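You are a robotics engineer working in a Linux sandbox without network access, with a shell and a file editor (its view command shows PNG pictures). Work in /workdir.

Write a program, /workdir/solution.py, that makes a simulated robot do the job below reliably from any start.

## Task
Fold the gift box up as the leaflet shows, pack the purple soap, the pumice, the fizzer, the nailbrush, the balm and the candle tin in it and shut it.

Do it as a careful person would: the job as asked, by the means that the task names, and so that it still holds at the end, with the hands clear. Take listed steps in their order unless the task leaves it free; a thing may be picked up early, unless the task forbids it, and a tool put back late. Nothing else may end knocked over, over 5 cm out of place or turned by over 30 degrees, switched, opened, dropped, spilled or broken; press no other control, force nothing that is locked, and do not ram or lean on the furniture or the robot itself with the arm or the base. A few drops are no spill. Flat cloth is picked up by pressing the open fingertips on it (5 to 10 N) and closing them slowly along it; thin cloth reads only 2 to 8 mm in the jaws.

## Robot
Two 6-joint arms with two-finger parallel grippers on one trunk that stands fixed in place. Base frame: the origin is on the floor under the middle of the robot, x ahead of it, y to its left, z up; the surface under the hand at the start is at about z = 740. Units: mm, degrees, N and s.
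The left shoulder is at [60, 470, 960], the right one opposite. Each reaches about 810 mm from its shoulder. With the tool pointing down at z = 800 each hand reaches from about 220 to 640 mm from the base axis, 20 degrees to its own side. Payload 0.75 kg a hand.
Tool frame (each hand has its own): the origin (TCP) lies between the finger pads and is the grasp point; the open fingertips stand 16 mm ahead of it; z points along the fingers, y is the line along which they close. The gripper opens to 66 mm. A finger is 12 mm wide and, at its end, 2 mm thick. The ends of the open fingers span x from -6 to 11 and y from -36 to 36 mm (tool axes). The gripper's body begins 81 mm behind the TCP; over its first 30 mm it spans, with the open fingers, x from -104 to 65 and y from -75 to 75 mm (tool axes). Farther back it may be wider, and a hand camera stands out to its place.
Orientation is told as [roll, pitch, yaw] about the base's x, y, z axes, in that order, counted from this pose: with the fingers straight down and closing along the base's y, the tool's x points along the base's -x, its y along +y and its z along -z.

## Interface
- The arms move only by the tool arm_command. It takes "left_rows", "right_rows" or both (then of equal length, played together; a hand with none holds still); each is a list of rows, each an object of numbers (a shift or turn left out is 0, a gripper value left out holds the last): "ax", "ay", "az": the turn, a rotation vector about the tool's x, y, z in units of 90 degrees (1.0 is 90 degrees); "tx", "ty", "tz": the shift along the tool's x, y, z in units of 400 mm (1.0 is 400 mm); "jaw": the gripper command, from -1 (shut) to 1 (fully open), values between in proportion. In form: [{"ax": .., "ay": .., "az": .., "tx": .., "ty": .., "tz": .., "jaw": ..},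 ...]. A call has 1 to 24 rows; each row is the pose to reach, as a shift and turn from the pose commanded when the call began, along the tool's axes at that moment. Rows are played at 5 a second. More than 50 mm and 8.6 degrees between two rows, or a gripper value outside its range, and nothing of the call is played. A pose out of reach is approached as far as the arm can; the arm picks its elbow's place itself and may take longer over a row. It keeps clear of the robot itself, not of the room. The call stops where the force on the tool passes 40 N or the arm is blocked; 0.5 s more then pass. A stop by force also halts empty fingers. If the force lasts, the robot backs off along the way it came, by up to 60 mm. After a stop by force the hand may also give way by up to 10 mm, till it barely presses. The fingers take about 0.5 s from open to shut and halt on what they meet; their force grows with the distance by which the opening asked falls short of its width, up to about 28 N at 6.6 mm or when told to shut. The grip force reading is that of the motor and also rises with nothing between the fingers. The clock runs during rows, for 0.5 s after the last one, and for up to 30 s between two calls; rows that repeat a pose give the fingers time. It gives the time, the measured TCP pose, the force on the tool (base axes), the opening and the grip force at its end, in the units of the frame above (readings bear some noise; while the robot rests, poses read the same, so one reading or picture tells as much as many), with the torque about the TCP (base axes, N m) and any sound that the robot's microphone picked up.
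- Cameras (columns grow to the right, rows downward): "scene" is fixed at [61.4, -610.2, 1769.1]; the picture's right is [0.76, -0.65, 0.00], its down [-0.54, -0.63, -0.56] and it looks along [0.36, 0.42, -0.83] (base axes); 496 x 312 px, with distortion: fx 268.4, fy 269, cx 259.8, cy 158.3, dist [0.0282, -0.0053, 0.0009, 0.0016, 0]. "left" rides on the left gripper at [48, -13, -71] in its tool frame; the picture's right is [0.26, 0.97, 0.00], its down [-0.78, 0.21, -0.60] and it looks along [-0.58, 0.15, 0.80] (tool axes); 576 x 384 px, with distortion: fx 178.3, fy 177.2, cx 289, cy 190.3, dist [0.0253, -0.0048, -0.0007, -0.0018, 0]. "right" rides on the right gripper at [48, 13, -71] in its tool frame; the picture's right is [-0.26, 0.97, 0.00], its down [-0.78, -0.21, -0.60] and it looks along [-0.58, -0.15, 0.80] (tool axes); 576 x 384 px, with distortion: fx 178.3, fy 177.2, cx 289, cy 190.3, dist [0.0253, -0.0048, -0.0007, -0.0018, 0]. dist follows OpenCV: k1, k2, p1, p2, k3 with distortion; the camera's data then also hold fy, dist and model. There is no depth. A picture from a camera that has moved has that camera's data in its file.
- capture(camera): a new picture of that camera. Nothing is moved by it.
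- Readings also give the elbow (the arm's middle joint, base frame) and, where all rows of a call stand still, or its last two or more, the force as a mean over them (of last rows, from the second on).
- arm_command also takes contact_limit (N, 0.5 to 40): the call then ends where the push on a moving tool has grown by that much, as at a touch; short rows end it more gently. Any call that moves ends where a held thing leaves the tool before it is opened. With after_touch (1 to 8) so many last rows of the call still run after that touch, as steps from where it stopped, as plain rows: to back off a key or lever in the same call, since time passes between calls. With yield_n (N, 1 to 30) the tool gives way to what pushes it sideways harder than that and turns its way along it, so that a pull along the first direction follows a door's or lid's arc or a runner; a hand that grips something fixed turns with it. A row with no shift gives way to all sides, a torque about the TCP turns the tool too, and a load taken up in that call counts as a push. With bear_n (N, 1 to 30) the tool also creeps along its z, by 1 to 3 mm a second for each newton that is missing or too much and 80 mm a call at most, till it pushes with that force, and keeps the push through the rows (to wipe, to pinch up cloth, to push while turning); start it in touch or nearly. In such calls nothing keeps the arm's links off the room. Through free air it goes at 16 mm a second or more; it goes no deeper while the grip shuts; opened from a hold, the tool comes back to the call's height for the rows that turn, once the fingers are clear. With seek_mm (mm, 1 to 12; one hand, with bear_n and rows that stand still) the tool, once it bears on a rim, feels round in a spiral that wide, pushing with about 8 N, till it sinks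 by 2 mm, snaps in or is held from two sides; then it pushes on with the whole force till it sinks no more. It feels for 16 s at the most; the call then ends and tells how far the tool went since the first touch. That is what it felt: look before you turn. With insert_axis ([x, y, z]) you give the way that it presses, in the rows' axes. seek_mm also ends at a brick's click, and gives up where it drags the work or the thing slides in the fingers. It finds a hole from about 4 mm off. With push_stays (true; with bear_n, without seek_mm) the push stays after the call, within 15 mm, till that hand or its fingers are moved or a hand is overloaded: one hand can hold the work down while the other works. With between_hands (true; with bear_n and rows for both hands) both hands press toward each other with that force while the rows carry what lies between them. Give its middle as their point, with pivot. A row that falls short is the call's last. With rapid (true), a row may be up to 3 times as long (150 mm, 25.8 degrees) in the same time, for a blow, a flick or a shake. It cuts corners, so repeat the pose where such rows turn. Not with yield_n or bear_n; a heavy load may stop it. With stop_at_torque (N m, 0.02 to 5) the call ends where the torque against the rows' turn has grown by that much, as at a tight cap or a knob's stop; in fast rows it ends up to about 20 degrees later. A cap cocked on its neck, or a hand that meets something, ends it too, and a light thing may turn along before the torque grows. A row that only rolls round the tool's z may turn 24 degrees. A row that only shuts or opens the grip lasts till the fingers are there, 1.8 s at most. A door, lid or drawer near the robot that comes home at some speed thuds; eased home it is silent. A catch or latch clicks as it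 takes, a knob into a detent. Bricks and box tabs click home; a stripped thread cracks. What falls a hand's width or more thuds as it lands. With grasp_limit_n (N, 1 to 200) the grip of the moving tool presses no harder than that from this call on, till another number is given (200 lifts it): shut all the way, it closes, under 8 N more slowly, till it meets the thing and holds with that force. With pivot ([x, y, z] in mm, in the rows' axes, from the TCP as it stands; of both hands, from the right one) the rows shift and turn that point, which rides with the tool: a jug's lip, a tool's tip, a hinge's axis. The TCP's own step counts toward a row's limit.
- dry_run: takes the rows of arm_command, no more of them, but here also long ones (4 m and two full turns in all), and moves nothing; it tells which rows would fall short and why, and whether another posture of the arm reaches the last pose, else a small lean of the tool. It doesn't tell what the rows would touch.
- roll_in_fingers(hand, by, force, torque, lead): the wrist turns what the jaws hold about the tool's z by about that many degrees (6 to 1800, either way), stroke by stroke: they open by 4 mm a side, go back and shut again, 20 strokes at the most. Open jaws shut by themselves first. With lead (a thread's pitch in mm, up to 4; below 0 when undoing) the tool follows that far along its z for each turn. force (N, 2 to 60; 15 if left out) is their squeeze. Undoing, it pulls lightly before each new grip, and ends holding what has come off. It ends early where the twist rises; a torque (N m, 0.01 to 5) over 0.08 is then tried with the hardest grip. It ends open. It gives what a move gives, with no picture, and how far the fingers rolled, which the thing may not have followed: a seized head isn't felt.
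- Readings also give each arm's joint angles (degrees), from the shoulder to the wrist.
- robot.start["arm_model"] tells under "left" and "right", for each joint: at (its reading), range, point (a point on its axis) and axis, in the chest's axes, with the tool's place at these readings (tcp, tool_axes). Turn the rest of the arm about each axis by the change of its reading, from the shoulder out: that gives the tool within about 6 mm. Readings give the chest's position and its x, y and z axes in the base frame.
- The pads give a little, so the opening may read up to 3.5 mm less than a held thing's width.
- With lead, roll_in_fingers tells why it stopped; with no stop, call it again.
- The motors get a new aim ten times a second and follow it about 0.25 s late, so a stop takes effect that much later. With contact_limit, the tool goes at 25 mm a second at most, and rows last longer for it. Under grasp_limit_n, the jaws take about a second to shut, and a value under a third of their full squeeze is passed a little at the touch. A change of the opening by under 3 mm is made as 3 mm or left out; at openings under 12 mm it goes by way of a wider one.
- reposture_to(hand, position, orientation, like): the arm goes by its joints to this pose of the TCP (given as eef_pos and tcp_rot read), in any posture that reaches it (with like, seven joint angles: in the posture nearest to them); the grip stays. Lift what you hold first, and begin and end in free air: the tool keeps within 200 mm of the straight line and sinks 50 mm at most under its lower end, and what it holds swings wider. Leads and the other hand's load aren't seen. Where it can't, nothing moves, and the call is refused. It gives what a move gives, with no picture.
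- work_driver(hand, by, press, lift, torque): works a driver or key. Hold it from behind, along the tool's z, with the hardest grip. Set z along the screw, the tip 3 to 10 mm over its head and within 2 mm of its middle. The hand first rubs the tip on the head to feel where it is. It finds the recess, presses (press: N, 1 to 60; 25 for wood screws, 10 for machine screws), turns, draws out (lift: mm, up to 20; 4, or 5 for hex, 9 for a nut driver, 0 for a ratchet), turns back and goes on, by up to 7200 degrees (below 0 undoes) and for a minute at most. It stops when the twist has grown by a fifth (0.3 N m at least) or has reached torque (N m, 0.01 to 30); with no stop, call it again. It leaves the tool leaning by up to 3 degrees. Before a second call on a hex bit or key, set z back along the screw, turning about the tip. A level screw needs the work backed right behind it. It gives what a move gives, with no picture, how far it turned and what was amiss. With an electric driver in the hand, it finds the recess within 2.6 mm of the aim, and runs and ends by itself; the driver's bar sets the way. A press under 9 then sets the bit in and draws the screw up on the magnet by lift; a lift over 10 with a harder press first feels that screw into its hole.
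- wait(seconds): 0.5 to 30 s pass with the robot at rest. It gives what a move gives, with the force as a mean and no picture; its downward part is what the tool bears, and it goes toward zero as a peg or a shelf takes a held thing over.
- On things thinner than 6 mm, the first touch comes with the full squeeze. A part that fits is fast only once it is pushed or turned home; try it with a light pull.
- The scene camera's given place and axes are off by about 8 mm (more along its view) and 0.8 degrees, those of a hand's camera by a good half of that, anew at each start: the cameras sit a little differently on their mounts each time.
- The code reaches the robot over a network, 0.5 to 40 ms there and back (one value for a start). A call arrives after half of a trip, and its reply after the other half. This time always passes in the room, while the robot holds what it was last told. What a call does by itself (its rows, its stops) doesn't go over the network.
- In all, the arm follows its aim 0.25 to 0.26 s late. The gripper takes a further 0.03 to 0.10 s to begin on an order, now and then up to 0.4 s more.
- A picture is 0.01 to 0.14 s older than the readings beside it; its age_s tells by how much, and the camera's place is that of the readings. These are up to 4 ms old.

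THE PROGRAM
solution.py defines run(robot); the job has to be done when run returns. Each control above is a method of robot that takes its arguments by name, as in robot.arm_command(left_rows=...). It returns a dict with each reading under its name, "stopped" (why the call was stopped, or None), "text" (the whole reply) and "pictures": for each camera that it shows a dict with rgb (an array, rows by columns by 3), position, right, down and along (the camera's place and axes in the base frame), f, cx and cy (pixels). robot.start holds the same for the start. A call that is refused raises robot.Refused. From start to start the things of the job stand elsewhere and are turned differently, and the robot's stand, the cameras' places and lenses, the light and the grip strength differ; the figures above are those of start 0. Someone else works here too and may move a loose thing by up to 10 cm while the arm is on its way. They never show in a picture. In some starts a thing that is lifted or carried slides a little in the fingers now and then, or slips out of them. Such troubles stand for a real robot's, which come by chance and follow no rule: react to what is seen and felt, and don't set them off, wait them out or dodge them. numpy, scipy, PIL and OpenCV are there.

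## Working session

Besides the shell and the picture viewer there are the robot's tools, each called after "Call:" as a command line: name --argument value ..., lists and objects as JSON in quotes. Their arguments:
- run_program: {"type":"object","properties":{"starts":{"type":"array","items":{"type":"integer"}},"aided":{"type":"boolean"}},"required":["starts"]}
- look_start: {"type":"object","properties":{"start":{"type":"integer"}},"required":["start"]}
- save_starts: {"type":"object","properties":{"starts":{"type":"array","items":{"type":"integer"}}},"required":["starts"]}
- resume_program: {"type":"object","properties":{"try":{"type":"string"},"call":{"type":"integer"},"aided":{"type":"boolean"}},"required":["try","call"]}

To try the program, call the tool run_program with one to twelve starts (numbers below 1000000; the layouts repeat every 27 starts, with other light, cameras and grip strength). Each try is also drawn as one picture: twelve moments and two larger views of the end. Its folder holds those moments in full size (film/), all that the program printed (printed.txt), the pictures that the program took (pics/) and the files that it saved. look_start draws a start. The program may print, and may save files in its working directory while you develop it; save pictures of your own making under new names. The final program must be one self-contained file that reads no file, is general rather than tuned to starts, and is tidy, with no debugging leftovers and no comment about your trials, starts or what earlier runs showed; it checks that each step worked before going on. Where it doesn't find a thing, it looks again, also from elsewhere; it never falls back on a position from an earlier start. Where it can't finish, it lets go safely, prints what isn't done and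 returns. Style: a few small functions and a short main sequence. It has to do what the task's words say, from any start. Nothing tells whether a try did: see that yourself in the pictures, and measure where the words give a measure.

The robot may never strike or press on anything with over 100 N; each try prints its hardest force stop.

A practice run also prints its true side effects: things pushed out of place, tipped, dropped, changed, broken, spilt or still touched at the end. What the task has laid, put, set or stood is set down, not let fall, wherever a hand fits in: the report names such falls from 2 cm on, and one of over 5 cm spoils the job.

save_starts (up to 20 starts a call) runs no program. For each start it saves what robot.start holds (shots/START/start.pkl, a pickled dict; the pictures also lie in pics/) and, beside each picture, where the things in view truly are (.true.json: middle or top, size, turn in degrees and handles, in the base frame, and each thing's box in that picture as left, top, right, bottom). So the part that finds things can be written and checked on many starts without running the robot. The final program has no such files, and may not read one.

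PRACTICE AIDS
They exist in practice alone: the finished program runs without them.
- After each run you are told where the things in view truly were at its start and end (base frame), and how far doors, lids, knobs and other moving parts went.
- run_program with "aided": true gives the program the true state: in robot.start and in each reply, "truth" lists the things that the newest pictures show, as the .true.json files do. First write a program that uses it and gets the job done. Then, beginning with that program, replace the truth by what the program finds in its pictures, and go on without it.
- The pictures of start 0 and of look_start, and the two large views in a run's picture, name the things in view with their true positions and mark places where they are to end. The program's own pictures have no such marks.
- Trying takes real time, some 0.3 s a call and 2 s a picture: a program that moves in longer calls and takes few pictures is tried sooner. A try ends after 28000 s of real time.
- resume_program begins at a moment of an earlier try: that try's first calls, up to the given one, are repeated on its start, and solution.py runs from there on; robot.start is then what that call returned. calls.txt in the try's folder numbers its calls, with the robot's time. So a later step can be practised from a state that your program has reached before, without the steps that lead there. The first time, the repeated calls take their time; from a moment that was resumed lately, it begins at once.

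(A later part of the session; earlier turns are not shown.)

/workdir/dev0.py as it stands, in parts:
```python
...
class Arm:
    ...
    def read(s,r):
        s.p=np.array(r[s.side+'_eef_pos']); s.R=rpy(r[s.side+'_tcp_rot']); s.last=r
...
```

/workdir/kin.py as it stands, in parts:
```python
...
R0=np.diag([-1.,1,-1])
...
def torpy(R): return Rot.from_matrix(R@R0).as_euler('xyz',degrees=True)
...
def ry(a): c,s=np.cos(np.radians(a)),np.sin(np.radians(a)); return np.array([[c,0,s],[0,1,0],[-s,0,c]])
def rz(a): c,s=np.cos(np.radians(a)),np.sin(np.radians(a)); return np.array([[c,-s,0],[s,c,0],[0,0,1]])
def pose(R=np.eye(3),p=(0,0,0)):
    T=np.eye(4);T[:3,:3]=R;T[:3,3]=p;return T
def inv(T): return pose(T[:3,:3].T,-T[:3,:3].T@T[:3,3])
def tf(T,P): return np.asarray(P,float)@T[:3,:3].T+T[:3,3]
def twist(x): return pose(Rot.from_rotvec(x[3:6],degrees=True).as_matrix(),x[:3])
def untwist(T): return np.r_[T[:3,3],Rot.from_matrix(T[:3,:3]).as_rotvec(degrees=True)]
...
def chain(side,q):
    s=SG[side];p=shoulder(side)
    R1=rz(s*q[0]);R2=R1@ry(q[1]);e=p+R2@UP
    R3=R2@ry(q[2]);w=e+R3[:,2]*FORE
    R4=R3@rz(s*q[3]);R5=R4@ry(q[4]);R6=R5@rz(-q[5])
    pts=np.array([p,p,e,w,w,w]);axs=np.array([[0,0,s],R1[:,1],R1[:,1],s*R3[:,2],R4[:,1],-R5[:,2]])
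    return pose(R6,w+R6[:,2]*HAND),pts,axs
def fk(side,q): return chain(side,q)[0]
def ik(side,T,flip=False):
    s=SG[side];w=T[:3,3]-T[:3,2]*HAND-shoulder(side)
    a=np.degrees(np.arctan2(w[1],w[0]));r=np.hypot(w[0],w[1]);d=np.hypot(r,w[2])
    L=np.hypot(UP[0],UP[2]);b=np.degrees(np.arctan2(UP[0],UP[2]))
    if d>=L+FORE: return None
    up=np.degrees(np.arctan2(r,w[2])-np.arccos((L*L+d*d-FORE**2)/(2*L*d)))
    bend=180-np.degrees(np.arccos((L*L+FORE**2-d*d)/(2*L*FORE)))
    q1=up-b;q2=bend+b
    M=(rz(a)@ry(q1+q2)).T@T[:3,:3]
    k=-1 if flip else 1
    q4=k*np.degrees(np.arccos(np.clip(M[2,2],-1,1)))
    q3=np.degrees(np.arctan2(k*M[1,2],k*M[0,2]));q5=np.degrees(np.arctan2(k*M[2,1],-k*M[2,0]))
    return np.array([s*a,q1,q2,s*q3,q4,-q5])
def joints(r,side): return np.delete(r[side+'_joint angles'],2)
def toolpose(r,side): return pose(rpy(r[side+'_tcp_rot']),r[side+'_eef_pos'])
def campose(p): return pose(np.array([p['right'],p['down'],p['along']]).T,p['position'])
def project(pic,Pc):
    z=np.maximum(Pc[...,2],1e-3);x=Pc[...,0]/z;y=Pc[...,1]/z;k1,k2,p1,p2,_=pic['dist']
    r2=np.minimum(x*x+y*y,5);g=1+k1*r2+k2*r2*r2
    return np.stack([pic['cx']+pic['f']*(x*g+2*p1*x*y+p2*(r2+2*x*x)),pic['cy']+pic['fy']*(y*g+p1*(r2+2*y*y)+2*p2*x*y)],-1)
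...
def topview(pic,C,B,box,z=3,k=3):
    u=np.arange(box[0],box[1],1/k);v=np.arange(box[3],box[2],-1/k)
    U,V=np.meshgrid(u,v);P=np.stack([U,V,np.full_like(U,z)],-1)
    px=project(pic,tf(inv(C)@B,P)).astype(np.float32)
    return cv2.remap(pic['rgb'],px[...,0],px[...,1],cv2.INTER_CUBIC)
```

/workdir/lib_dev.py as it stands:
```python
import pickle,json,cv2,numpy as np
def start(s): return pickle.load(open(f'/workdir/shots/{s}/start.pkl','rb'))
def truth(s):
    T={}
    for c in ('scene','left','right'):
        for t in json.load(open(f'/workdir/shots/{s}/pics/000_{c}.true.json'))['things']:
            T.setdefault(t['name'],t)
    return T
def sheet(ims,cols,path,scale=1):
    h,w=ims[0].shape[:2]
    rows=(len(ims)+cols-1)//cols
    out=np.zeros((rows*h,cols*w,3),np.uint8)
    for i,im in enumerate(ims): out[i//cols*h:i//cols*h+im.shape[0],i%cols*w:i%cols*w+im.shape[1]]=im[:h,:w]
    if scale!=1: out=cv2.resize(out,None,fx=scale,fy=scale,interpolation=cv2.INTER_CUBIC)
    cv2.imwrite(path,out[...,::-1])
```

View /workdir/v/a.png

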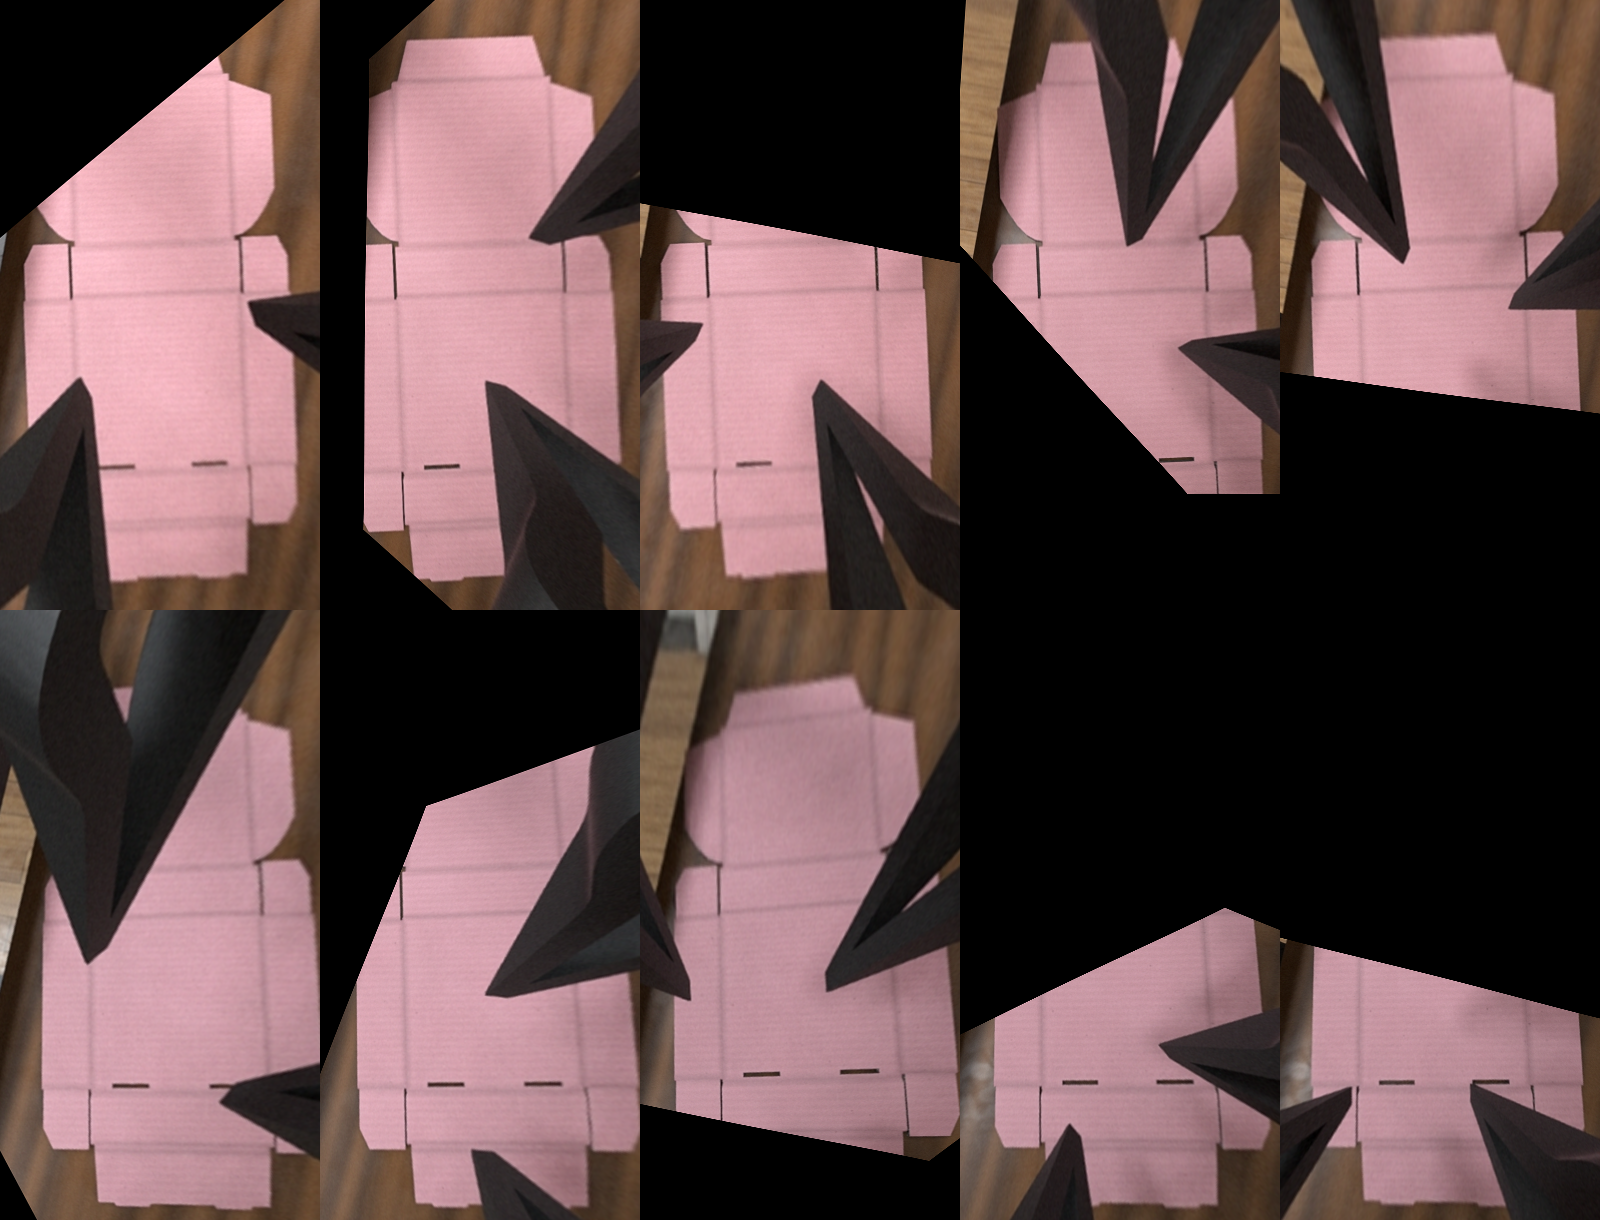

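```bash
cd /workdir; sed -i 's/R6=R5@rz(-q\[5\])/R6=R5@rz(s*q[5])/; s/R4\[:,1\],-R5\[:,2\]/R4[:,1],s*R5[:,2]/; s/q4,-q5\])/q4,s*q5])/' kin.py
cat > flatfit.py <<'E'
from kin import *
from scipy.ndimage import map_coordinates
HALF=[(0,-199),(30,-199),(30,-202),(64,-202),(64,-199),(84,-199),(84,-146),(126,-146),(135.5,-128),(135.5,-88.3),(137.7,-88.3),(137.7,88.3),(135.5,88.3),(135.5,128),(126,146),(88,146),(100,155),(115,175),(122,195),(122,295),(82,312),(78,315.6),(66,357.6),(0,357.6)]
def samples(half=HALF,step=3):
    poly=np.array(half+[(-u,v) for u,v in half[::-1]],float);P=[];N=[]
    for a,b in zip(poly,np.roll(poly,-1,0)):
        L=np.linalg.norm(b-a)
        if L<8: continue
        t=(b-a)/L
        for s in np.arange(3,L-2,step): P.append(a+t*s);N.append([t[1],-t[0]])
    return np.c_[P,np.full(len(P),3.)],np.c_[N,np.zeros(len(N))]
def pinkness(rgb):
    f=rgb.astype(np.float32)
    return f[...,2]-0.8*f[...,1]+0.25*(f[...,0]-f[...,1])
def fit(pic,C,B,half=HALF):
    g=cv2.GaussianBlur(pinkness(pic['rgb']),(0,0),0.7);f=pic['rgb'].astype(float)
    P,N=samples(half);P=tf(B,P);N=N@B[:3,:3].T;H,W=g.shape;C0=C
    lum=f[...,2]
    for reach in (30,25,15,8,5,3,3):
        Pc=tf(inv(C),P);px=project(pic,Pc);t=project(pic,tf(inv(C),P+np.cross([0,0,1],N)))-px
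        n=np.c_[t[:,1],-t[:,0]];n/=np.linalg.norm(n,axis=1)[:,None]+1e-9
        n*=np.sign(np.sum(n*(project(pic,tf(inv(C),P+N))-px),1))[:,None]
        ok=(Pc[:,2]>20)&(np.hypot(Pc[:,0],Pc[:,1])<2.1*Pc[:,2])&(px[:,0]>4)&(px[:,0]<W-5)&(px[:,1]>4)&(px[:,1]<H-5)
        s=np.arange(-reach-3,reach+3.1,.5);Q=px[:,None]+n[:,None]*s[None,:,None]
        pr=map_coordinates(g,[Q[...,1],Q[...,0]],order=1,mode='nearest')
        pl=map_coordinates(lum,[Q[...,1],Q[...,0]],order=1,mode='nearest')
        rb=map_coordinates((f[...,0]-f[...,2])/(f[...,0]+10),[Q[...,1],Q[...,0]],order=1,mode='nearest')
        sc=(pr[:,:-12]-pr[:,12:]>20)&(rb[:,12:]>0.2)
        d=(pl[:,5:-7]-pl[:,7:-5])*sc
        k=d.argmax(1);i=np.arange(len(k));ok&=(d[i,k]>10)&(k>0)&(k<d.shape[1]-1)
        k=np.clip(k,1,d.shape[1]-2);a,b,c=d[i,k-1],d[i,k],d[i,k+1]
        off=s[6+k]+0.25*(a-c)/(a-2*b+c-1e-9);tgt=px+n*off[:,None]
        if ok.sum()<20: return None,None
        for it in range(4):
            res=lambda x: np.sum((project(pic,tf(inv(C@twist(x)),P[ok]))-tgt[ok])*n[ok],1)
            r=res(np.zeros(6));J=np.array([(res(e*1e-3)-r)*1e3 for e in np.eye(6)]).T
            w=1/(1+(r/(reach/5))**2)
            Wp=np.diag(1/np.array([10,10,10,3,3,3.])**2)*reach
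            C=C@twist(-np.linalg.solve(J.T@(J*w[:,None])+Wp,J.T@(w*r)+Wp@untwist(inv(C0)@C)))
    return C,dict(n=ok.sum(),rms=np.median(abs(r)),H=J.T@(J*w[:,None]),P=P[ok],tgt=tgt[ok],nn=n[ok],w=w)
E
python3 -c "
from lib_dev import *
from flatfit import *
np.set_printoptions(precision=1,suppress=True,linewidth=150)
acc=[];box=(-150,150,-215,370)
for run,B in (('005_start0',pose(rz(12),[390,13,740])),('005_start23',pose(rz(14),[393,-47,740]))):
  L=pickle.load(open('runs/%s/log.pkl'%run,'rb'))[1:]
  for i,e in enumerate(L):
    s=e['side'];T=toolpose(e['read'],s);C0=campose(e['pic'])
    C,inf=fit(e['pic'],C0,B)
    if C is None: continue
    Tt=C@inv(C0)@T
    if i%17 in (0,1,2,3,4,6,13,15) and run[-1]=='0': print(s,joints(e['read'],s),inf['n'],round(inf['rms'],2),Tt[:3,3]-T[:3,3],Rot.from_matrix(Tt[:3,:3]@T[:3,:3].T).as_rotvec(degrees=True))
    if inf['rms']<.5 and inf['n']>100:
        im=topview(e['pic'],C,B,box,k=3).astype(np.float32)
        U,V=np.meshgrid(np.arange(box[0],box[1],1/3),np.arange(box[3],box[2],-1/3));c=tf(inv(B),C[:3,3])
        d=np.sqrt((U-c[0])**2+(V-c[1])**2+c[2]**2)
        w=((im[...,0]-im[...,2])>12)*(im[...,0]>45)
        w=cv2.morphologyEx(w.astype(np.uint8),cv2.MORPH_CLOSE,np.ones((15,15)));w=cv2.erode(w,np.ones((15,15)))*(c[2]/d)**4/d**2
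        acc.append((im*w[...,None],w))
im=(sum(a for a,w in acc)/(sum(w for a,w in acc)[...,None]+1e-12)).clip(0,255).astype(np.uint8)
cv2.imwrite('v/mean.png',im[...,::-1])
im=im[:,450:].copy();im=cv2.resize(im,None,fx=1.5,fy=1.5,interpolation=cv2.INTER_CUBIC)
for u in range(0,150,10): cv2.line(im,(int(u*4.5),0),(int(u*4.5),3000),(0,255,0) if u%50==0 else (0,120,0),1)
for v in range(-210,370,10):
    y=int((370-v)*4.5);cv2.line(im,(0,y),(900,y),(0,255,0) if v%50==0 else (0,120,0),1);cv2.putText(im,str(v),(2,y-2),0,.4,(0,0,255),1)
h=im.shape[0]//2
sheet([im[:h],im[h:2*h]],2,'v/a.png')
"
```

```text
left [53.9 36.8 58.  -0.1 96.4  0.1] 310 0.26 [1.7 4.7 8.9] [ 0.3  0.3 -2. ]
left [53.5 32.7 76.1  0.3 73.4 49.4] 252 0.29 [-7.4  2.8  6.9] [ 0.5 -0.7 -2.4]
left [ 53.7  34.   79.3   0.1  67.5 -49.9] 241 0.16 [2.1 5.1 6.8] [ 0.3 -0.9 -2.3]
left [50.5 40.2 73.1  0.  67.9 89.7] 178 0.49 [-2.  -0.2  7. ] [ 0.1  1.  -2. ]
left [ 50.4  40.5  72.5   0.2  68.2 129.7] 213 0.23 [-1.5 -4.9  6.7] [ 0.3  0.4 -2.3]
left [ 46.   36.8  87.   26.3  61.6 126.5] 179 0.25 [ 3.8 -0.6 12. ] [-1.1 -0.4 -1.8]
left [ 39.6  29.5 101.7  64.7  60.7  55.7] 209 0.13 [-7.7  9.3  1.4] [-2.  -2.4 -1.2]
left [ 48.5  33.   78.5  21.9  98.9 -20.8] 223 0.22 [2.1 4.8 4.1] [-0.9 -0.8 -1.8]
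right [ 55.8  42.1  48.8  -0.1 100.5   0.6] 343 0.23 [-4.9 -2.9  5.7] [ 2.9  4.2 -0. ]
right [55.4 37.6 67.8  0.2 77.  49.7] 188 0.36 [-8.7  3.   4.3] [ 2.5  2.8 -1. ]
right [ 55.6  38.1  71.9  -0.1  70.7 -49.8] 302 0.28 [-0.8 -5.9  3.6] [ 2.5  3.8 -1.3]
right [52.3 44.6 64.9 -0.1 71.5 89.9] 142 0.35 [-5.4  6.   5.2] [ 2.4  2.2 -1.2]
right [ 52.2  44.7  64.8  -0.1  71.6 129.6] 142 0.2 [-2.   3.4  4.3] [ 2.6  2.  -1.3]
right [ 48.2  40.7  79.8  25.5  64.5 128.7] 97 0.14 [-1.1  8.4  5.1] [ 0.7 -0.6 -0.6]
right [42.  33.2 94.7 62.6 62.7 57.6] 316 0.31 [12.1  0.6 14.5] [ 3.4  0.2 -4.2]
right [ 50.9  37.   71.   21.1 101.6 -21.7] 322 0.18 [ 0.4 -2.7 10.9] [ 4.1  3.9 -2.1]
```

View /workdir/v/a.png

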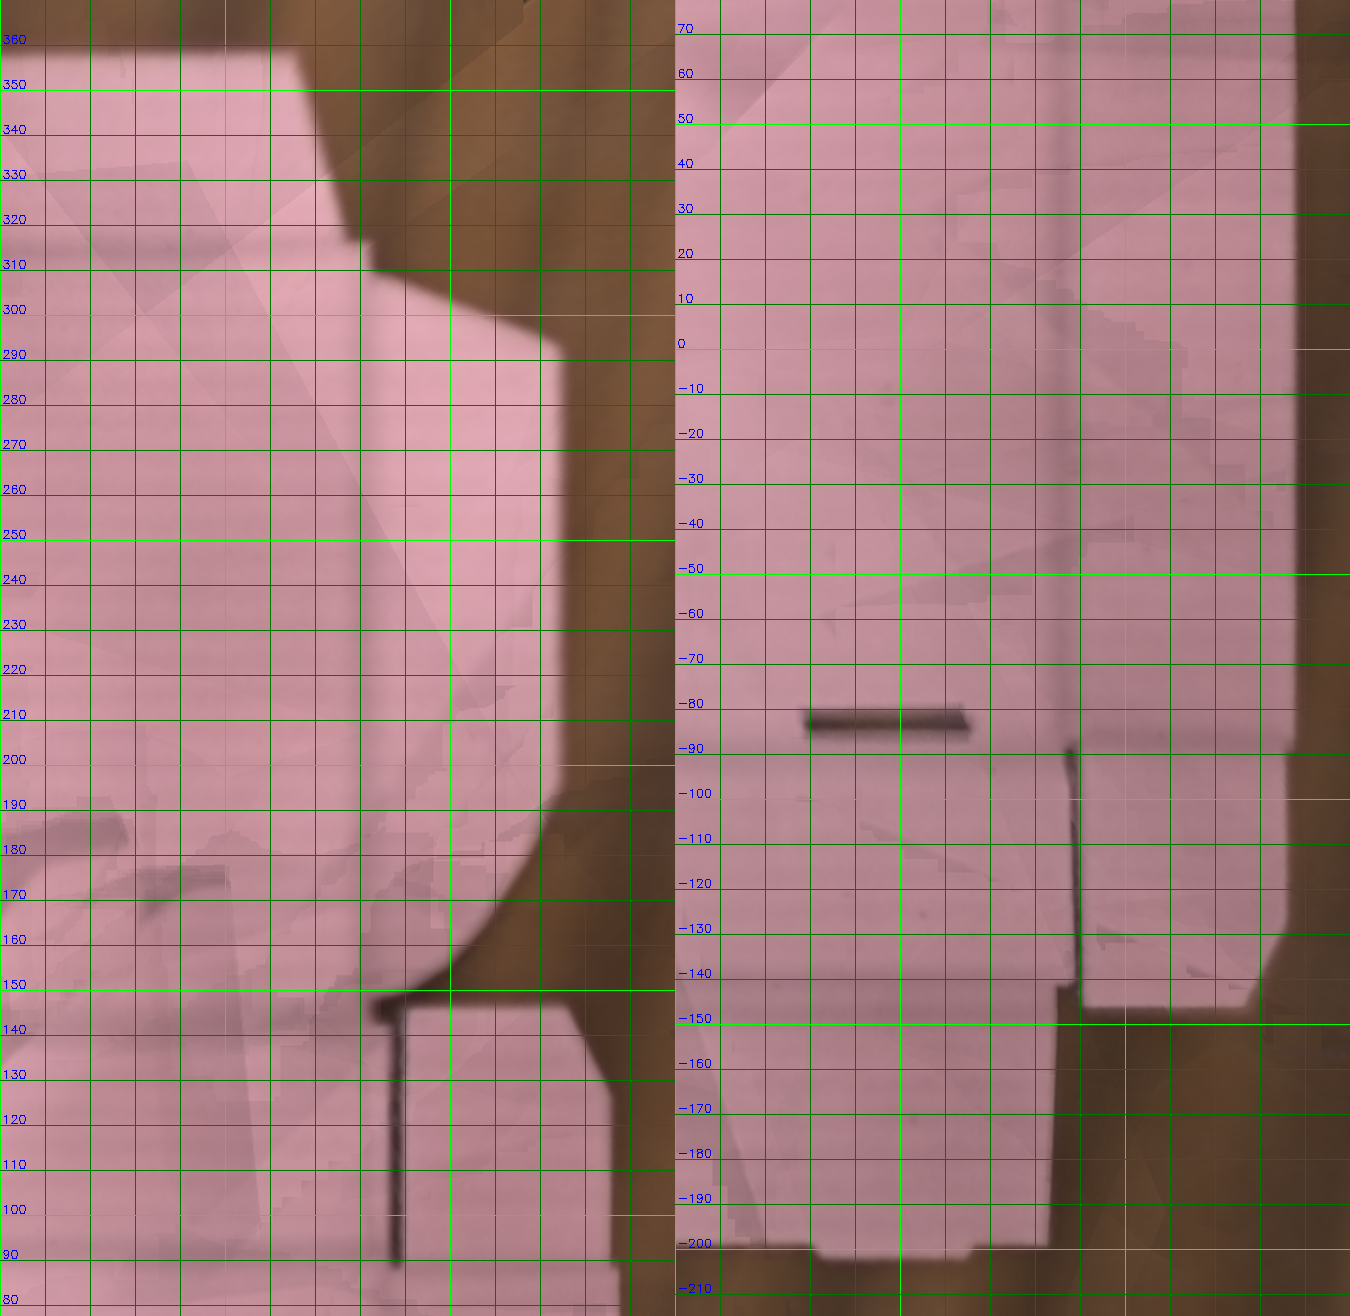

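```bash
cd /workdir; python3 - <<'E'
import re
s=open('flatfit.py').read()
s=re.sub(r'HALF=.*\n','HALF=[(0,-199.3),(31,-199.3),(32,-202.3),(65,-202.3),(66,-199.3),(83,-199.3),(84.6,-146.3),(127,-146.3),(135.7,-128),(135.7,-88.3),(137.7,-88.3),(137.7,88.3),(135.7,88.3),(135.7,127),(126.5,146.3),(88,146.3),(88,150),(100,155.5),(110,167),(118,180),(124.5,195),(124.5,293),(82.5,310),(82.5,316),(77,316),(66,358),(0,358)]\n',s,1)
open('flatfit.py','w').write(s)
E
cat > cal1.py <<'E'
from lib_dev import *
from flatfit import *
from scipy.optimize import least_squares
np.set_printoptions(precision=1,suppress=True,linewidth=170)
def grav(side,q):
    T,pts,axs=chain(side,q);g=np.array([0,0,-1.])
    coms=[(1,0.8,(pts[1]+2*pts[2])/3),(2,0.75,(pts[2]+pts[3])/2),(4,1.0,pts[3]+T[:3,2]*95-T[:3,0]*15)]
    return np.array([sum(m*9.81e-3*axs[j]@np.cross(c-pts[j],g) for k,m,c in coms if k>=j or k==4) for j in range(6)])
for run,B in (('005_start0',pose(rz(12),[390,13,740])),('005_start23',pose(rz(14),[393,-47,740]))):
  L=pickle.load(open('runs/%s/log.pkl'%run,'rb'))[1:]
  for side in ('left','right'):
    D=[]
    for e in L:
        if e['side']!=side: continue
        T=toolpose(e['read'],side);C0=campose(e['pic']);C,inf=fit(e['pic'],C0,B)
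        if C is None or inf['rms']>.5: continue
        q=joints(e['read'],side)
        D.append((q,T,inv(T)@C0,C,np.linalg.cholesky(np.linalg.inv(np.linalg.inv(inf['H']*.2)+np.diag([.3,.3,.3,.05,.05,.05])**2)).T,grav(side,q)))
    for name,use in (('tool only',[0,1,0,0,1]),('joints',[1,0,0,0,1]),('joints+tool',[1,1,0,0,1]),('+sag',[1,1,1,0,1]),('+lash',[1,1,1,1,1])):
        sig=np.r_[np.full(6,3)*use[0],np.array([8,8,8,3,3,3])*use[1],np.full(6,.5)*use[2],np.full(6,1)*use[3],np.array([1,1,.3,.02,.02,.5])*use[4]]
        def errs(z):
            x=z*sig
            return [untwist(inv(B@twist(x[24:])@inv(B)@C)@fk(side,q+x[:6]+x[12:18]*g+x[18:24]*np.tanh(g/.03))@twist(x[6:12])@M) for q,T,M,C,W,g in D]
        r=least_squares(lambda z:np.r_[np.concatenate([d[4]@e for d,e in zip(D,errs(z))]),z],np.zeros(30),loss='soft_l1',f_scale=3,max_nfev=25)
        E=np.array(errs(r.x));x=r.x*sig
        print(run,side,len(D),name,'cost %.0f'%r.cost,'rms',np.sqrt((E**2).mean(0)),'q',x[:6],'t',x[6:12],'g',x[12:18],'l',x[18:24])
E
python3 cal1.py
```

```text
005_start0 left 17 tool only cost 60 rms [4.  2.4 3.5 0.4 0.8 0.2] q [0. 0. 0. 0. 0. 0.] t [ 6.1  2.5 -6.9 -0.2 -0.1  1.7] g [ 0.  0.  0. -0.  0.  0.] l [-0.  0.  0.  0. -0.  0.]
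005_start0 left 17 joints cost 519 rms [3.7 4.7 4.  0.4 1.  0.2] q [-0.1 -1.2  1.  -0.4  0.1 -1.8] t [ 0.  0.  0. -0.  0.  0.] g [-0.  0.  0. -0.  0.  0.] l [-0.  0.  0.  0. -0.  0.]
005_start0 left 17 joints+tool cost 33 rms [4.4 2.4 2.7 0.4 1.  0.2] q [ 0.1 -0.1  0.3 -0.4 -0.  -1.1] t [ 6.   2.5 -7.8 -0.1 -0.1  1.1] g [0. 0. 0. 0. 0. 0.] l [-0.  0.  0. -0. -0.  0.]
005_start0 left 17 +sag cost 28 rms [4.6 2.3 2.9 0.4 1.  0.2] q [ 0.2  0.3 -1.  -0.6 -0.2 -1. ] t [ 6.1  2.4 -8.6 -0.1 -0.1  1. ] g [ 0.  -0.   0.3 -0.3 -0.4  0.1] l [-0.  0. -0. -0. -0.  0.]
005_start0 left 17 +lash cost 28 rms [4.6 2.3 2.9 0.4 1.  0.2] q [ 0.2  0.3 -0.8 -0.6 -0.2 -1. ] t [ 6.1  2.4 -8.6 -0.1 -0.1  1. ] g [-0.  -0.   0.3 -0.2 -0.3  0.1] l [-0.   0.  -0.1 -0.  -0.   0. ]
005_start0 right 17 tool only cost 1007 rms [11.4  7.4  5.7  2.1  2.1  1.2] q [0. 0. 0. 0. 0. 0.] t [ 8.2 -1.1 -7.  -2.  -0.8 -4.5] g [ 0.  0.  0. -0. -0.  0.] l [ 0.  0.  0. -0.  0. -0.]
005_start0 right 17 joints cost 705 rms [6.3 5.5 7.8 1.3 4.3 0.7] q [-2.  -0.6  0.5  4.6 -0.3 -2. ] t [0. 0. 0. 0. 0. 0.] g [-0.  0.  0.  0.  0. -0.] l [-0. -0.  0. -0.  0.  0.]
005_start0 right 17 joints+tool cost 237 rms [3.9 3.1 9.4 0.9 3.4 0.5] q [-1.5 -0.1  0.4  4.1 -0.2 -1. ] t [ 6.4  0.7 -4.8 -0.9 -0.5 -1. ] g [ 0.  0.  0.  0. -0.  0.] l [ 0. -0. -0. -0. -0.  0.]
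005_start0 right 17 +sag cost 235 rms [3.9 3.2 9.3 0.9 3.3 0.5] q [-1.5 -0.   0.5  4.1 -0.1 -1. ] t [ 6.3  0.7 -4.2 -0.9 -0.5 -1. ] g [-0.  -0.  -0.   0.3  0.1 -0. ] l [-0. -0.  0.  0. -0.  0.]
005_start0 right 17 +lash cost 232 rms [4.  3.1 9.2 0.9 3.3 0.5] q [-1.5  0.   0.3  4.1 -0.1 -1. ] t [ 6.2  0.7 -3.7 -0.9 -0.6 -1. ] g [-0.  -0.   0.1  0.   0.2 -0. ] l [ 0.   0.   0.   0.1 -0.1  0. ]
005_start23 left 17 tool only cost 372 rms [7.8 4.7 5.7 1.2 1.7 0.8] q [0. 0. 0. 0. 0. 0.] t [ 5.6 -0.3  4.  -0.1  0.6 -1.1] g [ 0. -0. -0. -0.  0.  0.] l [-0.  0.  0. -0. -0.  0.]
005_start23 left 17 joints cost 512 rms [2.6 2.3 4.8 0.9 0.4 0.4] q [ 1.   2.  -2.6 -2.6  0.6 -0.3] t [-0. -0.  0.  0.  0.  0.] g [-0. -0.  0. -0. -0. -0.] l [ 0.  0. -0.  0.  0.  0.]
005_start23 left 17 joints+tool cost 26 rms [1.9 1.4 1.  0.3 0.3 0.2] q [ 0.7  0.6 -0.3 -2.4 -0.5 -0.3] t [ 5.1  0.4 -0.6  0.3  0.7  0.3] g [-0.  0. -0.  0. -0. -0.] l [-0. -0. -0. -0.  0. -0.]
005_start23 left 17 +sag cost 22 rms [1.8 1.3 1.1 0.2 0.4 0.2] q [ 0.8 -0.1 -0.2 -2.5 -0.7 -0.3] t [ 5.2  0.2 -1.7  0.3  0.8  0.3] g [ 0.   0.1 -0.  -0.3 -0.1 -0. ] l [ 0.  0.  0. -0. -0. -0.]
005_start23 left 17 +lash cost 21 rms [1.8 1.2 1.2 0.2 0.4 0.2] q [ 0.8 -0.1 -0.5 -2.5 -0.7 -0.3] t [ 5.3  0.2 -1.8  0.3  0.8  0.3] g [ 0.   0.1  0.1 -0.3 -0.   0.1] l [-0.  -0.  -0.1 -0.  -0.1 -0. ]
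005_start23 right 17 tool only cost 604 rms [7.8 7.8 6.3 1.7 1.3 0.7] q [0. 0. 0. 0. 0. 0.] t [-2.8 -0.5 -2.1 -0.5  0.6  0.5] g [-0.  0. -0. -0. -0. -0.] l [ 0. -0. -0. -0.  0.  0.]
005_start23 right 17 joints cost 247 rms [4.4 3.8 4.3 0.7 0.9 0.5] q [-0.1 -0.9  0.8 -2.1  1.4 -0.7] t [ 0.  0.  0.  0. -0.  0.] g [-0.  0.  0.  0. -0.  0.] l [ 0.  0.  0. -0. -0. -0.]
005_start23 right 17 joints+tool cost 67 rms [2.6 1.7 4.7 0.6 0.8 0.3] q [ 0.1  0.4 -0.3 -2.2  2.1 -0.4] t [-0.2  1.5 -8.6 -0.3 -0.2 -0.4] g [ 0. -0.  0. -0. -0. -0.] l [-0. -0.  0. -0.  0. -0.]
005_start23 right 17 +sag cost 60 rms [2.9 1.6 4.7 0.6 0.8 0.3] q [ 0.2  1.7 -1.6 -2.3  2.1 -0.4] t [-0.2  1.2 -8.6 -0.3 -0.3 -0.4] g [ 0.  -0.1  0.3 -0.2 -0.2 -0.5] l [ 0. -0. -0.  0.  0.  0.]
005_start23 right 17 +lash cost 56 rms [2.9 1.6 4.7 0.6 0.8 0.3] q [ 0.2  1.7 -1.6 -2.3  2.  -0.4] t [-0.2  1.1 -8.4 -0.3 -0.4 -0.4] g [-0.  -0.2  0.4 -0.4 -0.2  0. ] l [-0.   0.2 -0.2  0.1 -0.  -0.2]<stdin>:3: DeprecationWarning: 'count' is passed as positional argument
```

```bash
cd /workdir; cat > cal2.py <<'E'
from lib_dev import *
from flatfit import *
from scipy.optimize import least_squares
np.set_printoptions(precision=1,suppress=True,linewidth=170)
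def grav(side,q):
    T,pts,axs=chain(side,q);g=np.array([0,0,-1.])
    coms=[(1,0.8,(pts[1]+2*pts[2])/3),(2,0.75,(pts[2]+pts[3])/2),(4,1.0,pts[3]+T[:3,2]*95-T[:3,0]*15)]
    return np.array([sum(m*9.81e-3*axs[j]@np.cross(c-pts[j],g) for k,m,c in coms if k>=j or k==4) for j in range(6)])
if __name__=='__main__':
 for run,B in (('005_start0',pose(rz(12),[390,13,740])),('005_start23',pose(rz(14),[393,-47,740]))):
  L=pickle.load(open('runs/%s/log.pkl'%run,'rb'))[1:]
  for side in ('left','right'):
    sig=np.r_[np.full(6,3),np.array([8,8,8,.5,.5,.5]),np.full(6,.5),np.full(6,1),np.array([1,1,.3,.02,.02,.5])]
    z=np.zeros(30)
    def cam(x,q,g,M): return fk(side,q+x[:6]+x[12:18]*g+x[18:24]*np.tanh(g/.03))@twist(x[6:12])@M
    for rep in range(2):
        D=[]
        for e in L:
            if e['side']!=side: continue
            T=toolpose(e['read'],side);C0=campose(e['pic']);q=joints(e['read'],side);g=grav(side,q);M=inv(T)@C0
            q=q+np.clip(ik(side,T)-q,-.3,.3)
            C,inf=fit(e['pic'],cam(z*sig,q,g,M),B)
            if C is None or inf['rms']>.5: continue
            D.append((q,T,M,C,np.linalg.cholesky(np.linalg.inv(np.linalg.inv(inf['H']*.2)+np.diag([.3,.3,.3,.05,.05,.05])**2)).T,g,inf))
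        def errs(z):
            x=z*sig
            return [untwist(inv(B@twist(x[24:])@inv(B)@C)@cam(x,q,g,M)) for q,T,M,C,W,g,_ in D]
        r=least_squares(lambda z:np.r_[np.concatenate([d[4]@e for d,e in zip(D,errs(z))]),z],z,loss='soft_l1',f_scale=2,max_nfev=25);z=r.x
    x=z*sig
    print(run,side,len(D),'cost %.0f'%r.cost,'q',x[:6],'t',x[6:12],'g',x[12:18],'l',x[18:24])
    if side=='right':
      for d,e in zip(D,errs(z)):
        q,T,M,C,W,g,inf=d;Tt=C@inv(M)@inv(twist(x[6:12]))
        print(q.round(0),inf['n'],'%.2f'%inf['rms'],'chi %.1f'%np.linalg.norm(W@e),'tip',(Tt-cam(x,q,g,M)@inv(M)@inv(twist(x[6:12])))[:3,3],'raw',(Tt-T)[:3,3],'dq',ik(side,Tt)-q)
E
python3 cal2.py
```

```text
005_start0 left 17 cost 15 q [ 0.2  0.2 -0.6 -0.6 -0.1 -2. ] t [ 6.3  2.5 -8.5 -0.1 -0.1  0.1] g [-0.  -0.   0.2 -0.3 -0.2 -0. ] l [-0.   0.  -0.1  0.  -0.   0.1]
005_start0 right 17 cost 30 q [-1.5 -0.1 -0.9  4.2 -0.4 -1.8] t [ 6.1  0.9 -3.8 -0.7 -0.4 -0. ] g [-0.  -0.   0.5 -0.3  0.1 -0. ] l [ 0.  -0.  -0.1  0.1 -0.1  0.1]
[ 56.  42.  49.  -0. 100.   1.] 341 0.12 chi 1.2 tip [ 0.7 -0.3  0.5] raw [-1.1 -1.   0.6] dq [-1.6 -0.2  0.5  4.3  0.  -1.8]
[55. 38. 68.  0. 77. 50.] 190 0.33 chi 1.6 tip [-0.3  3.2  1.1] raw [-1.9  2.4  1. ] dq [-1.2  0.5 -0.9  3.9  1.  -0.9]
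[ 56.  38.  72.  -0.  71. -50.] 305 0.12 chi 2.2 tip [-0.5  1.3 -0.1] raw [-1.6  0.   0. ] dq [-1.4 -0.3  0.6  4.1 -0.4 -1.4]
[52. 45. 65. -0. 71. 90.] 142 0.26 chi 1.6 tip [0.7 3.  0.7] raw [-0.2  1.6  1.3] dq [-1.4  0.6 -1.2  4.1  1.2 -1.2]
[ 52.  45.  65.  -0.  72. 130.] 143 0.16 chi 1.0 tip [-0.6 -1.2 -0.4] raw [-1.4 -2.4  0.4] dq [-1.5 -0.9  1.7  4.2 -1.1 -1.7]
[ 51.  44.  69.   4.  66. 175.] 123 0.28 chi 2.5 tip [-2.6  2.3  0.9] raw [-2.3  1.2  2.7] dq [-0.9 -0.7  1.   3.4 -0.7 -1.2]
[ 48.  41.  80.  25.  65. 129.] 103 0.18 chi 2.4 tip [-3.   0.6  0. ] raw [0.9 2.6 6.1] dq [-0.8 -1.3  1.9  3.3 -2.  -1.3]
[ 48.  41.  80.  26.  65. 175.] 107 0.12 chi 1.2 tip [-1.6 -2.7 -0.7] raw [ 2.4 -0.6  5.5] dq [-1.7 -1.3  2.4  4.8 -1.8 -2.4]
[ 48.  41.  81.  26.  64. 175.] 114 0.11 chi 1.1 tip [-1.6 -2.7 -1.1] raw [ 2.6 -0.5  5.1] dq [-1.7 -1.2  2.4  4.8 -1.8 -2.4]
[ 48.  41.  81.  26.  64. 175.] 112 0.14 chi 1.2 tip [-1.9 -3.  -1.3] raw [ 2.2 -0.7  5. ] dq [-1.6 -1.3  2.6  4.9 -2.  -2.5]
[ 48.  41.  81.  26.  64. 175.] 115 0.14 chi 1.0 tip [-1.  -2.8 -0.8] raw [ 3.2 -0.7  5.4] dq [-1.8 -1.1  2.1  4.9 -1.5 -2.4]
[ 47.  40.  82.  27.  63. 175.] 110 0.12 chi 1.2 tip [-1.1 -3.2 -0.9] raw [ 3.3 -1.   5.4] dq [-1.7 -1.2  2.3  4.8 -1.7 -2.5]
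[ 50.  47.  69.   9.  84. 149.] 65 0.16 chi 2.7 tip [-2.7 -0.2 -0.7] raw [-2.9  2.4  2.9] dq [-1.3 -1.   1.7  4.2 -1.4 -1.4]
[42. 33. 95. 63. 63. 58.] 323 0.24 chi 2.3 tip [-0.1 -0.9 -1.7] raw [12.4  0.1  7.8] dq [-1.6 -0.4  1.1  4.8 -0.6 -2.5]
[ 39.  29.  95.  50.  81. -21.] 382 0.14 chi 2.2 tip [ 0.   0.6 -0.8] raw [8.3 4.8 8.8] dq [-1.5 -0.3  0.8  4.5 -0.7 -2. ]
[ 51.  37.  71.  21. 102. -22.] 312 0.13 chi 3.0 tip [ 0.2 -1.4  0.1] raw [-0.2  1.8  5.6] dq [-1.7 -0.6  1.1  4.3 -0.5 -1.9]
[ 53.  45.  69.  31.  65. -63.] 182 0.14 chi 1.4 tip [ 0.3 -1.1  0.3] raw [ 5.3 -0.1  6.8] dq [-1.6 -0.6  1.   4.3 -0.4 -2. ]
005_start23 left 17 cost 19 q [ 0.8  0.2 -0.8 -2.6 -0.8 -0.7] t [ 5.3  0.2 -2.   0.3  0.9  0. ] g [ 0.   0.   0.2 -0.2 -0.2  0.1] l [ 0.   0.  -0.1 -0.  -0.1 -0.1]
005_start23 right 17 cost 31 q [ 0.2  1.5 -1.6 -2.3  2.1 -0.8] t [ 0.1  1.1 -9.4 -0.4 -0.3 -0. ] g [ 0.  -0.1  0.4 -0.4 -0.3  0. ] l [-0.   0.2 -0.2  0.1 -0.  -0.1]
[51. 31. 68. -0. 92.  0.] 282 0.17 chi 0.9 tip [0.8 3.2 0.4] raw [ 1.9 -5.5 -1.7] dq [ 0.5  1.4 -1.7 -2.5  2.9 -0.5]
[51. 28. 84.  0. 70. 50.] 173 0.25 chi 1.7 tip [1.9 6.6 0.8] raw [ 2.6 -1.9 -2.6] dq [ 0.7  2.5 -3.5 -2.8  4.5  0.1]
[ 51.  29.  87.  -0.  64. -50.] 302 0.22 chi 1.5 tip [2.7 2.  0.5] raw [ 3.3 -6.3 -2.9] dq [ 0.   1.4 -1.7 -2.1  3.  -1.2]
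[48. 36. 81. -0. 64. 90.] 118 0.21 chi 2.8 tip [2.6 6.4 0.9] raw [ 2.6 -1.9 -2.1] dq [ 0.6  2.4 -3.8 -2.6  4.8 -0.2]
[ 48.  36.  81.  -0.  64. 130.] 128 0.16 chi 1.0 tip [2.2 2.2 0.3] raw [ 2.2 -6.  -2.7] dq [ 0.2  1.4 -1.9 -2.3  3.2 -0.7]
[ 46.  36.  84.   4.  59. 175.] 119 0.20 chi 4.3 tip [0.7 4.1 1.4] raw [ 0.  -3.9 -2.1] dq [ 0.7  1.1 -1.7 -2.8  2.8 -0.4]
[ 43.  33.  94.  27.  59. 125.] 86 0.18 chi 1.3 tip [-0.1  2.9  1.6] raw [-3.5 -4.2 -2.7] dq [ 0.8  0.3 -0.5 -2.8  1.4 -0.1]
[ 42.  33.  94.  28.  59. 175.] 102 0.16 chi 0.2 tip [-0.3  1.  -1. ] raw [-3.8 -5.9 -5.1] dq [ 0.3  0.6 -0.2 -1.9  1.4 -0.9]
[ 42.  33.  95.  28.  59. 175.] 98 0.14 chi 0.6 tip [ 0.1  0.8 -0.7] raw [-3.6 -6.  -4.8] dq [ 0.2  0.7 -0.4 -1.9  1.6 -0.9]
[ 42.  33.  95.  28.  59. 175.] 107 0.16 chi 2.0 tip [-1.6  0.8 -1.9] raw [-5.2 -5.9 -6. ] dq [ 0.3  0.4  0.4 -1.5  0.7 -1.1]
[ 42.  33.  96.  29.  59. 175.] 107 0.11 chi 1.6 tip [-1.2  1.7 -2.1] raw [-5.  -4.9 -6.2] dq [ 0.3  0.8 -0.2 -1.5  1.3 -0.9]
[ 42.  33.  96.  29.  58. 175.] 108 0.16 chi 1.1 tip [ 0.3  0.5 -1.2] raw [-3.6 -6.  -5.2] dq [ 0.1  0.8 -0.4 -1.7  1.7 -1.1]
[ 44.  40.  85.  11.  77. 151.] 53 0.11 chi 0.9 tip [-0.1  1.2 -0. ] raw [-0.1 -7.1 -0.9] dq [ 0.4  0.5 -0.5 -2.5  1.8 -0.4]
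[ 36.  26. 109.  67.  59.  54.] 201 0.40 chi 2.0 tip [ 1.6  3.1 -0.1] raw [-6.4  0.2 -4.1] dq [ 0.5  1.1 -1.4 -2.4  2.  -0.1]
[ 32.  20. 109.  51.  76. -22.] 286 0.11 chi 1.7 tip [3.6 1.1 2.6] raw [-2.2 -4.9 -0.9] dq [ 0.1  1.3 -1.9 -2.4  3.2  0.1]
[ 45.  28.  87.  23.  96. -20.] 240 0.15 chi 3.2 tip [1.8 0.6 1.9] raw [ 1.7 -8.   0.3] dq [ 0.1  1.  -1.3 -2.1  2.9 -0.7]
[ 47.  36.  85.  34.  59. -65.] 217 0.15 chi 1.0 tip [3.3 0.8 1. ] raw [-1.1 -6.3 -4.9] dq [-0.1  1.2 -1.7 -2.3  3.2 -0.7]
```

```bash
cd /workdir; cat > solution.py <<'E'
import sys,pickle; sys.path.insert(0,'/workdir')
from kin import *
def run(robot):
    rng=np.random.default_rng(1);LOG=[];cmd={};q0={}
    for side,sg in (('left',1),('right',-1)):
        T=pose(rz(-sg*30)@ry(-25)@R0,[450,sg*260,900])
        robot.reposture_to(hand=side,position=T[:3,3].tolist(),orientation=torpy(T[:3,:3]).tolist());cmd[side]=T;q0[side]=ik(side,T)
    q=dict(q0)
    for i in range(110):
        rows={};n=[2,5,10][i%3]
        for side in cmd:
            while True:
                amp=[1.,3,8,0.5][(i//3)%4]
                qn=q[side]+rng.normal(0,amp,6)*[1,1,1,2,2,2]+0.1*(q0[side]-q[side])
                T=fk(side,qn);d=untwist(inv(cmd[side])@T)
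                if 820<T[2,3]<1000 and abs(T[1,3])>170 and T[0,3]<560 and qn[4]>20 and qn[2]>35 and (qn<HI-10).all() and np.linalg.norm(d[:3])<40*n and np.linalg.norm(d[3:])<7*n: break
            Ts=[fk(side,q[side]+(qn-q[side])*k/n) for k in range(1,n+1)]
            rows[side+'_rows']=[dict(zip(('tx','ty','tz','ax','ay','az'),(untwist(inv(cmd[side])@t)/[400,400,400,90,90,90]).tolist())) for t in Ts]
            cmd[side]=T;q[side]=qn
        r=robot.arm_command(**rows);r2=robot.wait(seconds=1) if i%5==0 else None
        LOG.append(dict(q=dict(q),n=n,r=r,r2=r2))
        if r['stopped']: print(r['text'])
    pickle.dump(LOG,open('log.pkl','wb'))
E
```

```text
(no output)
```

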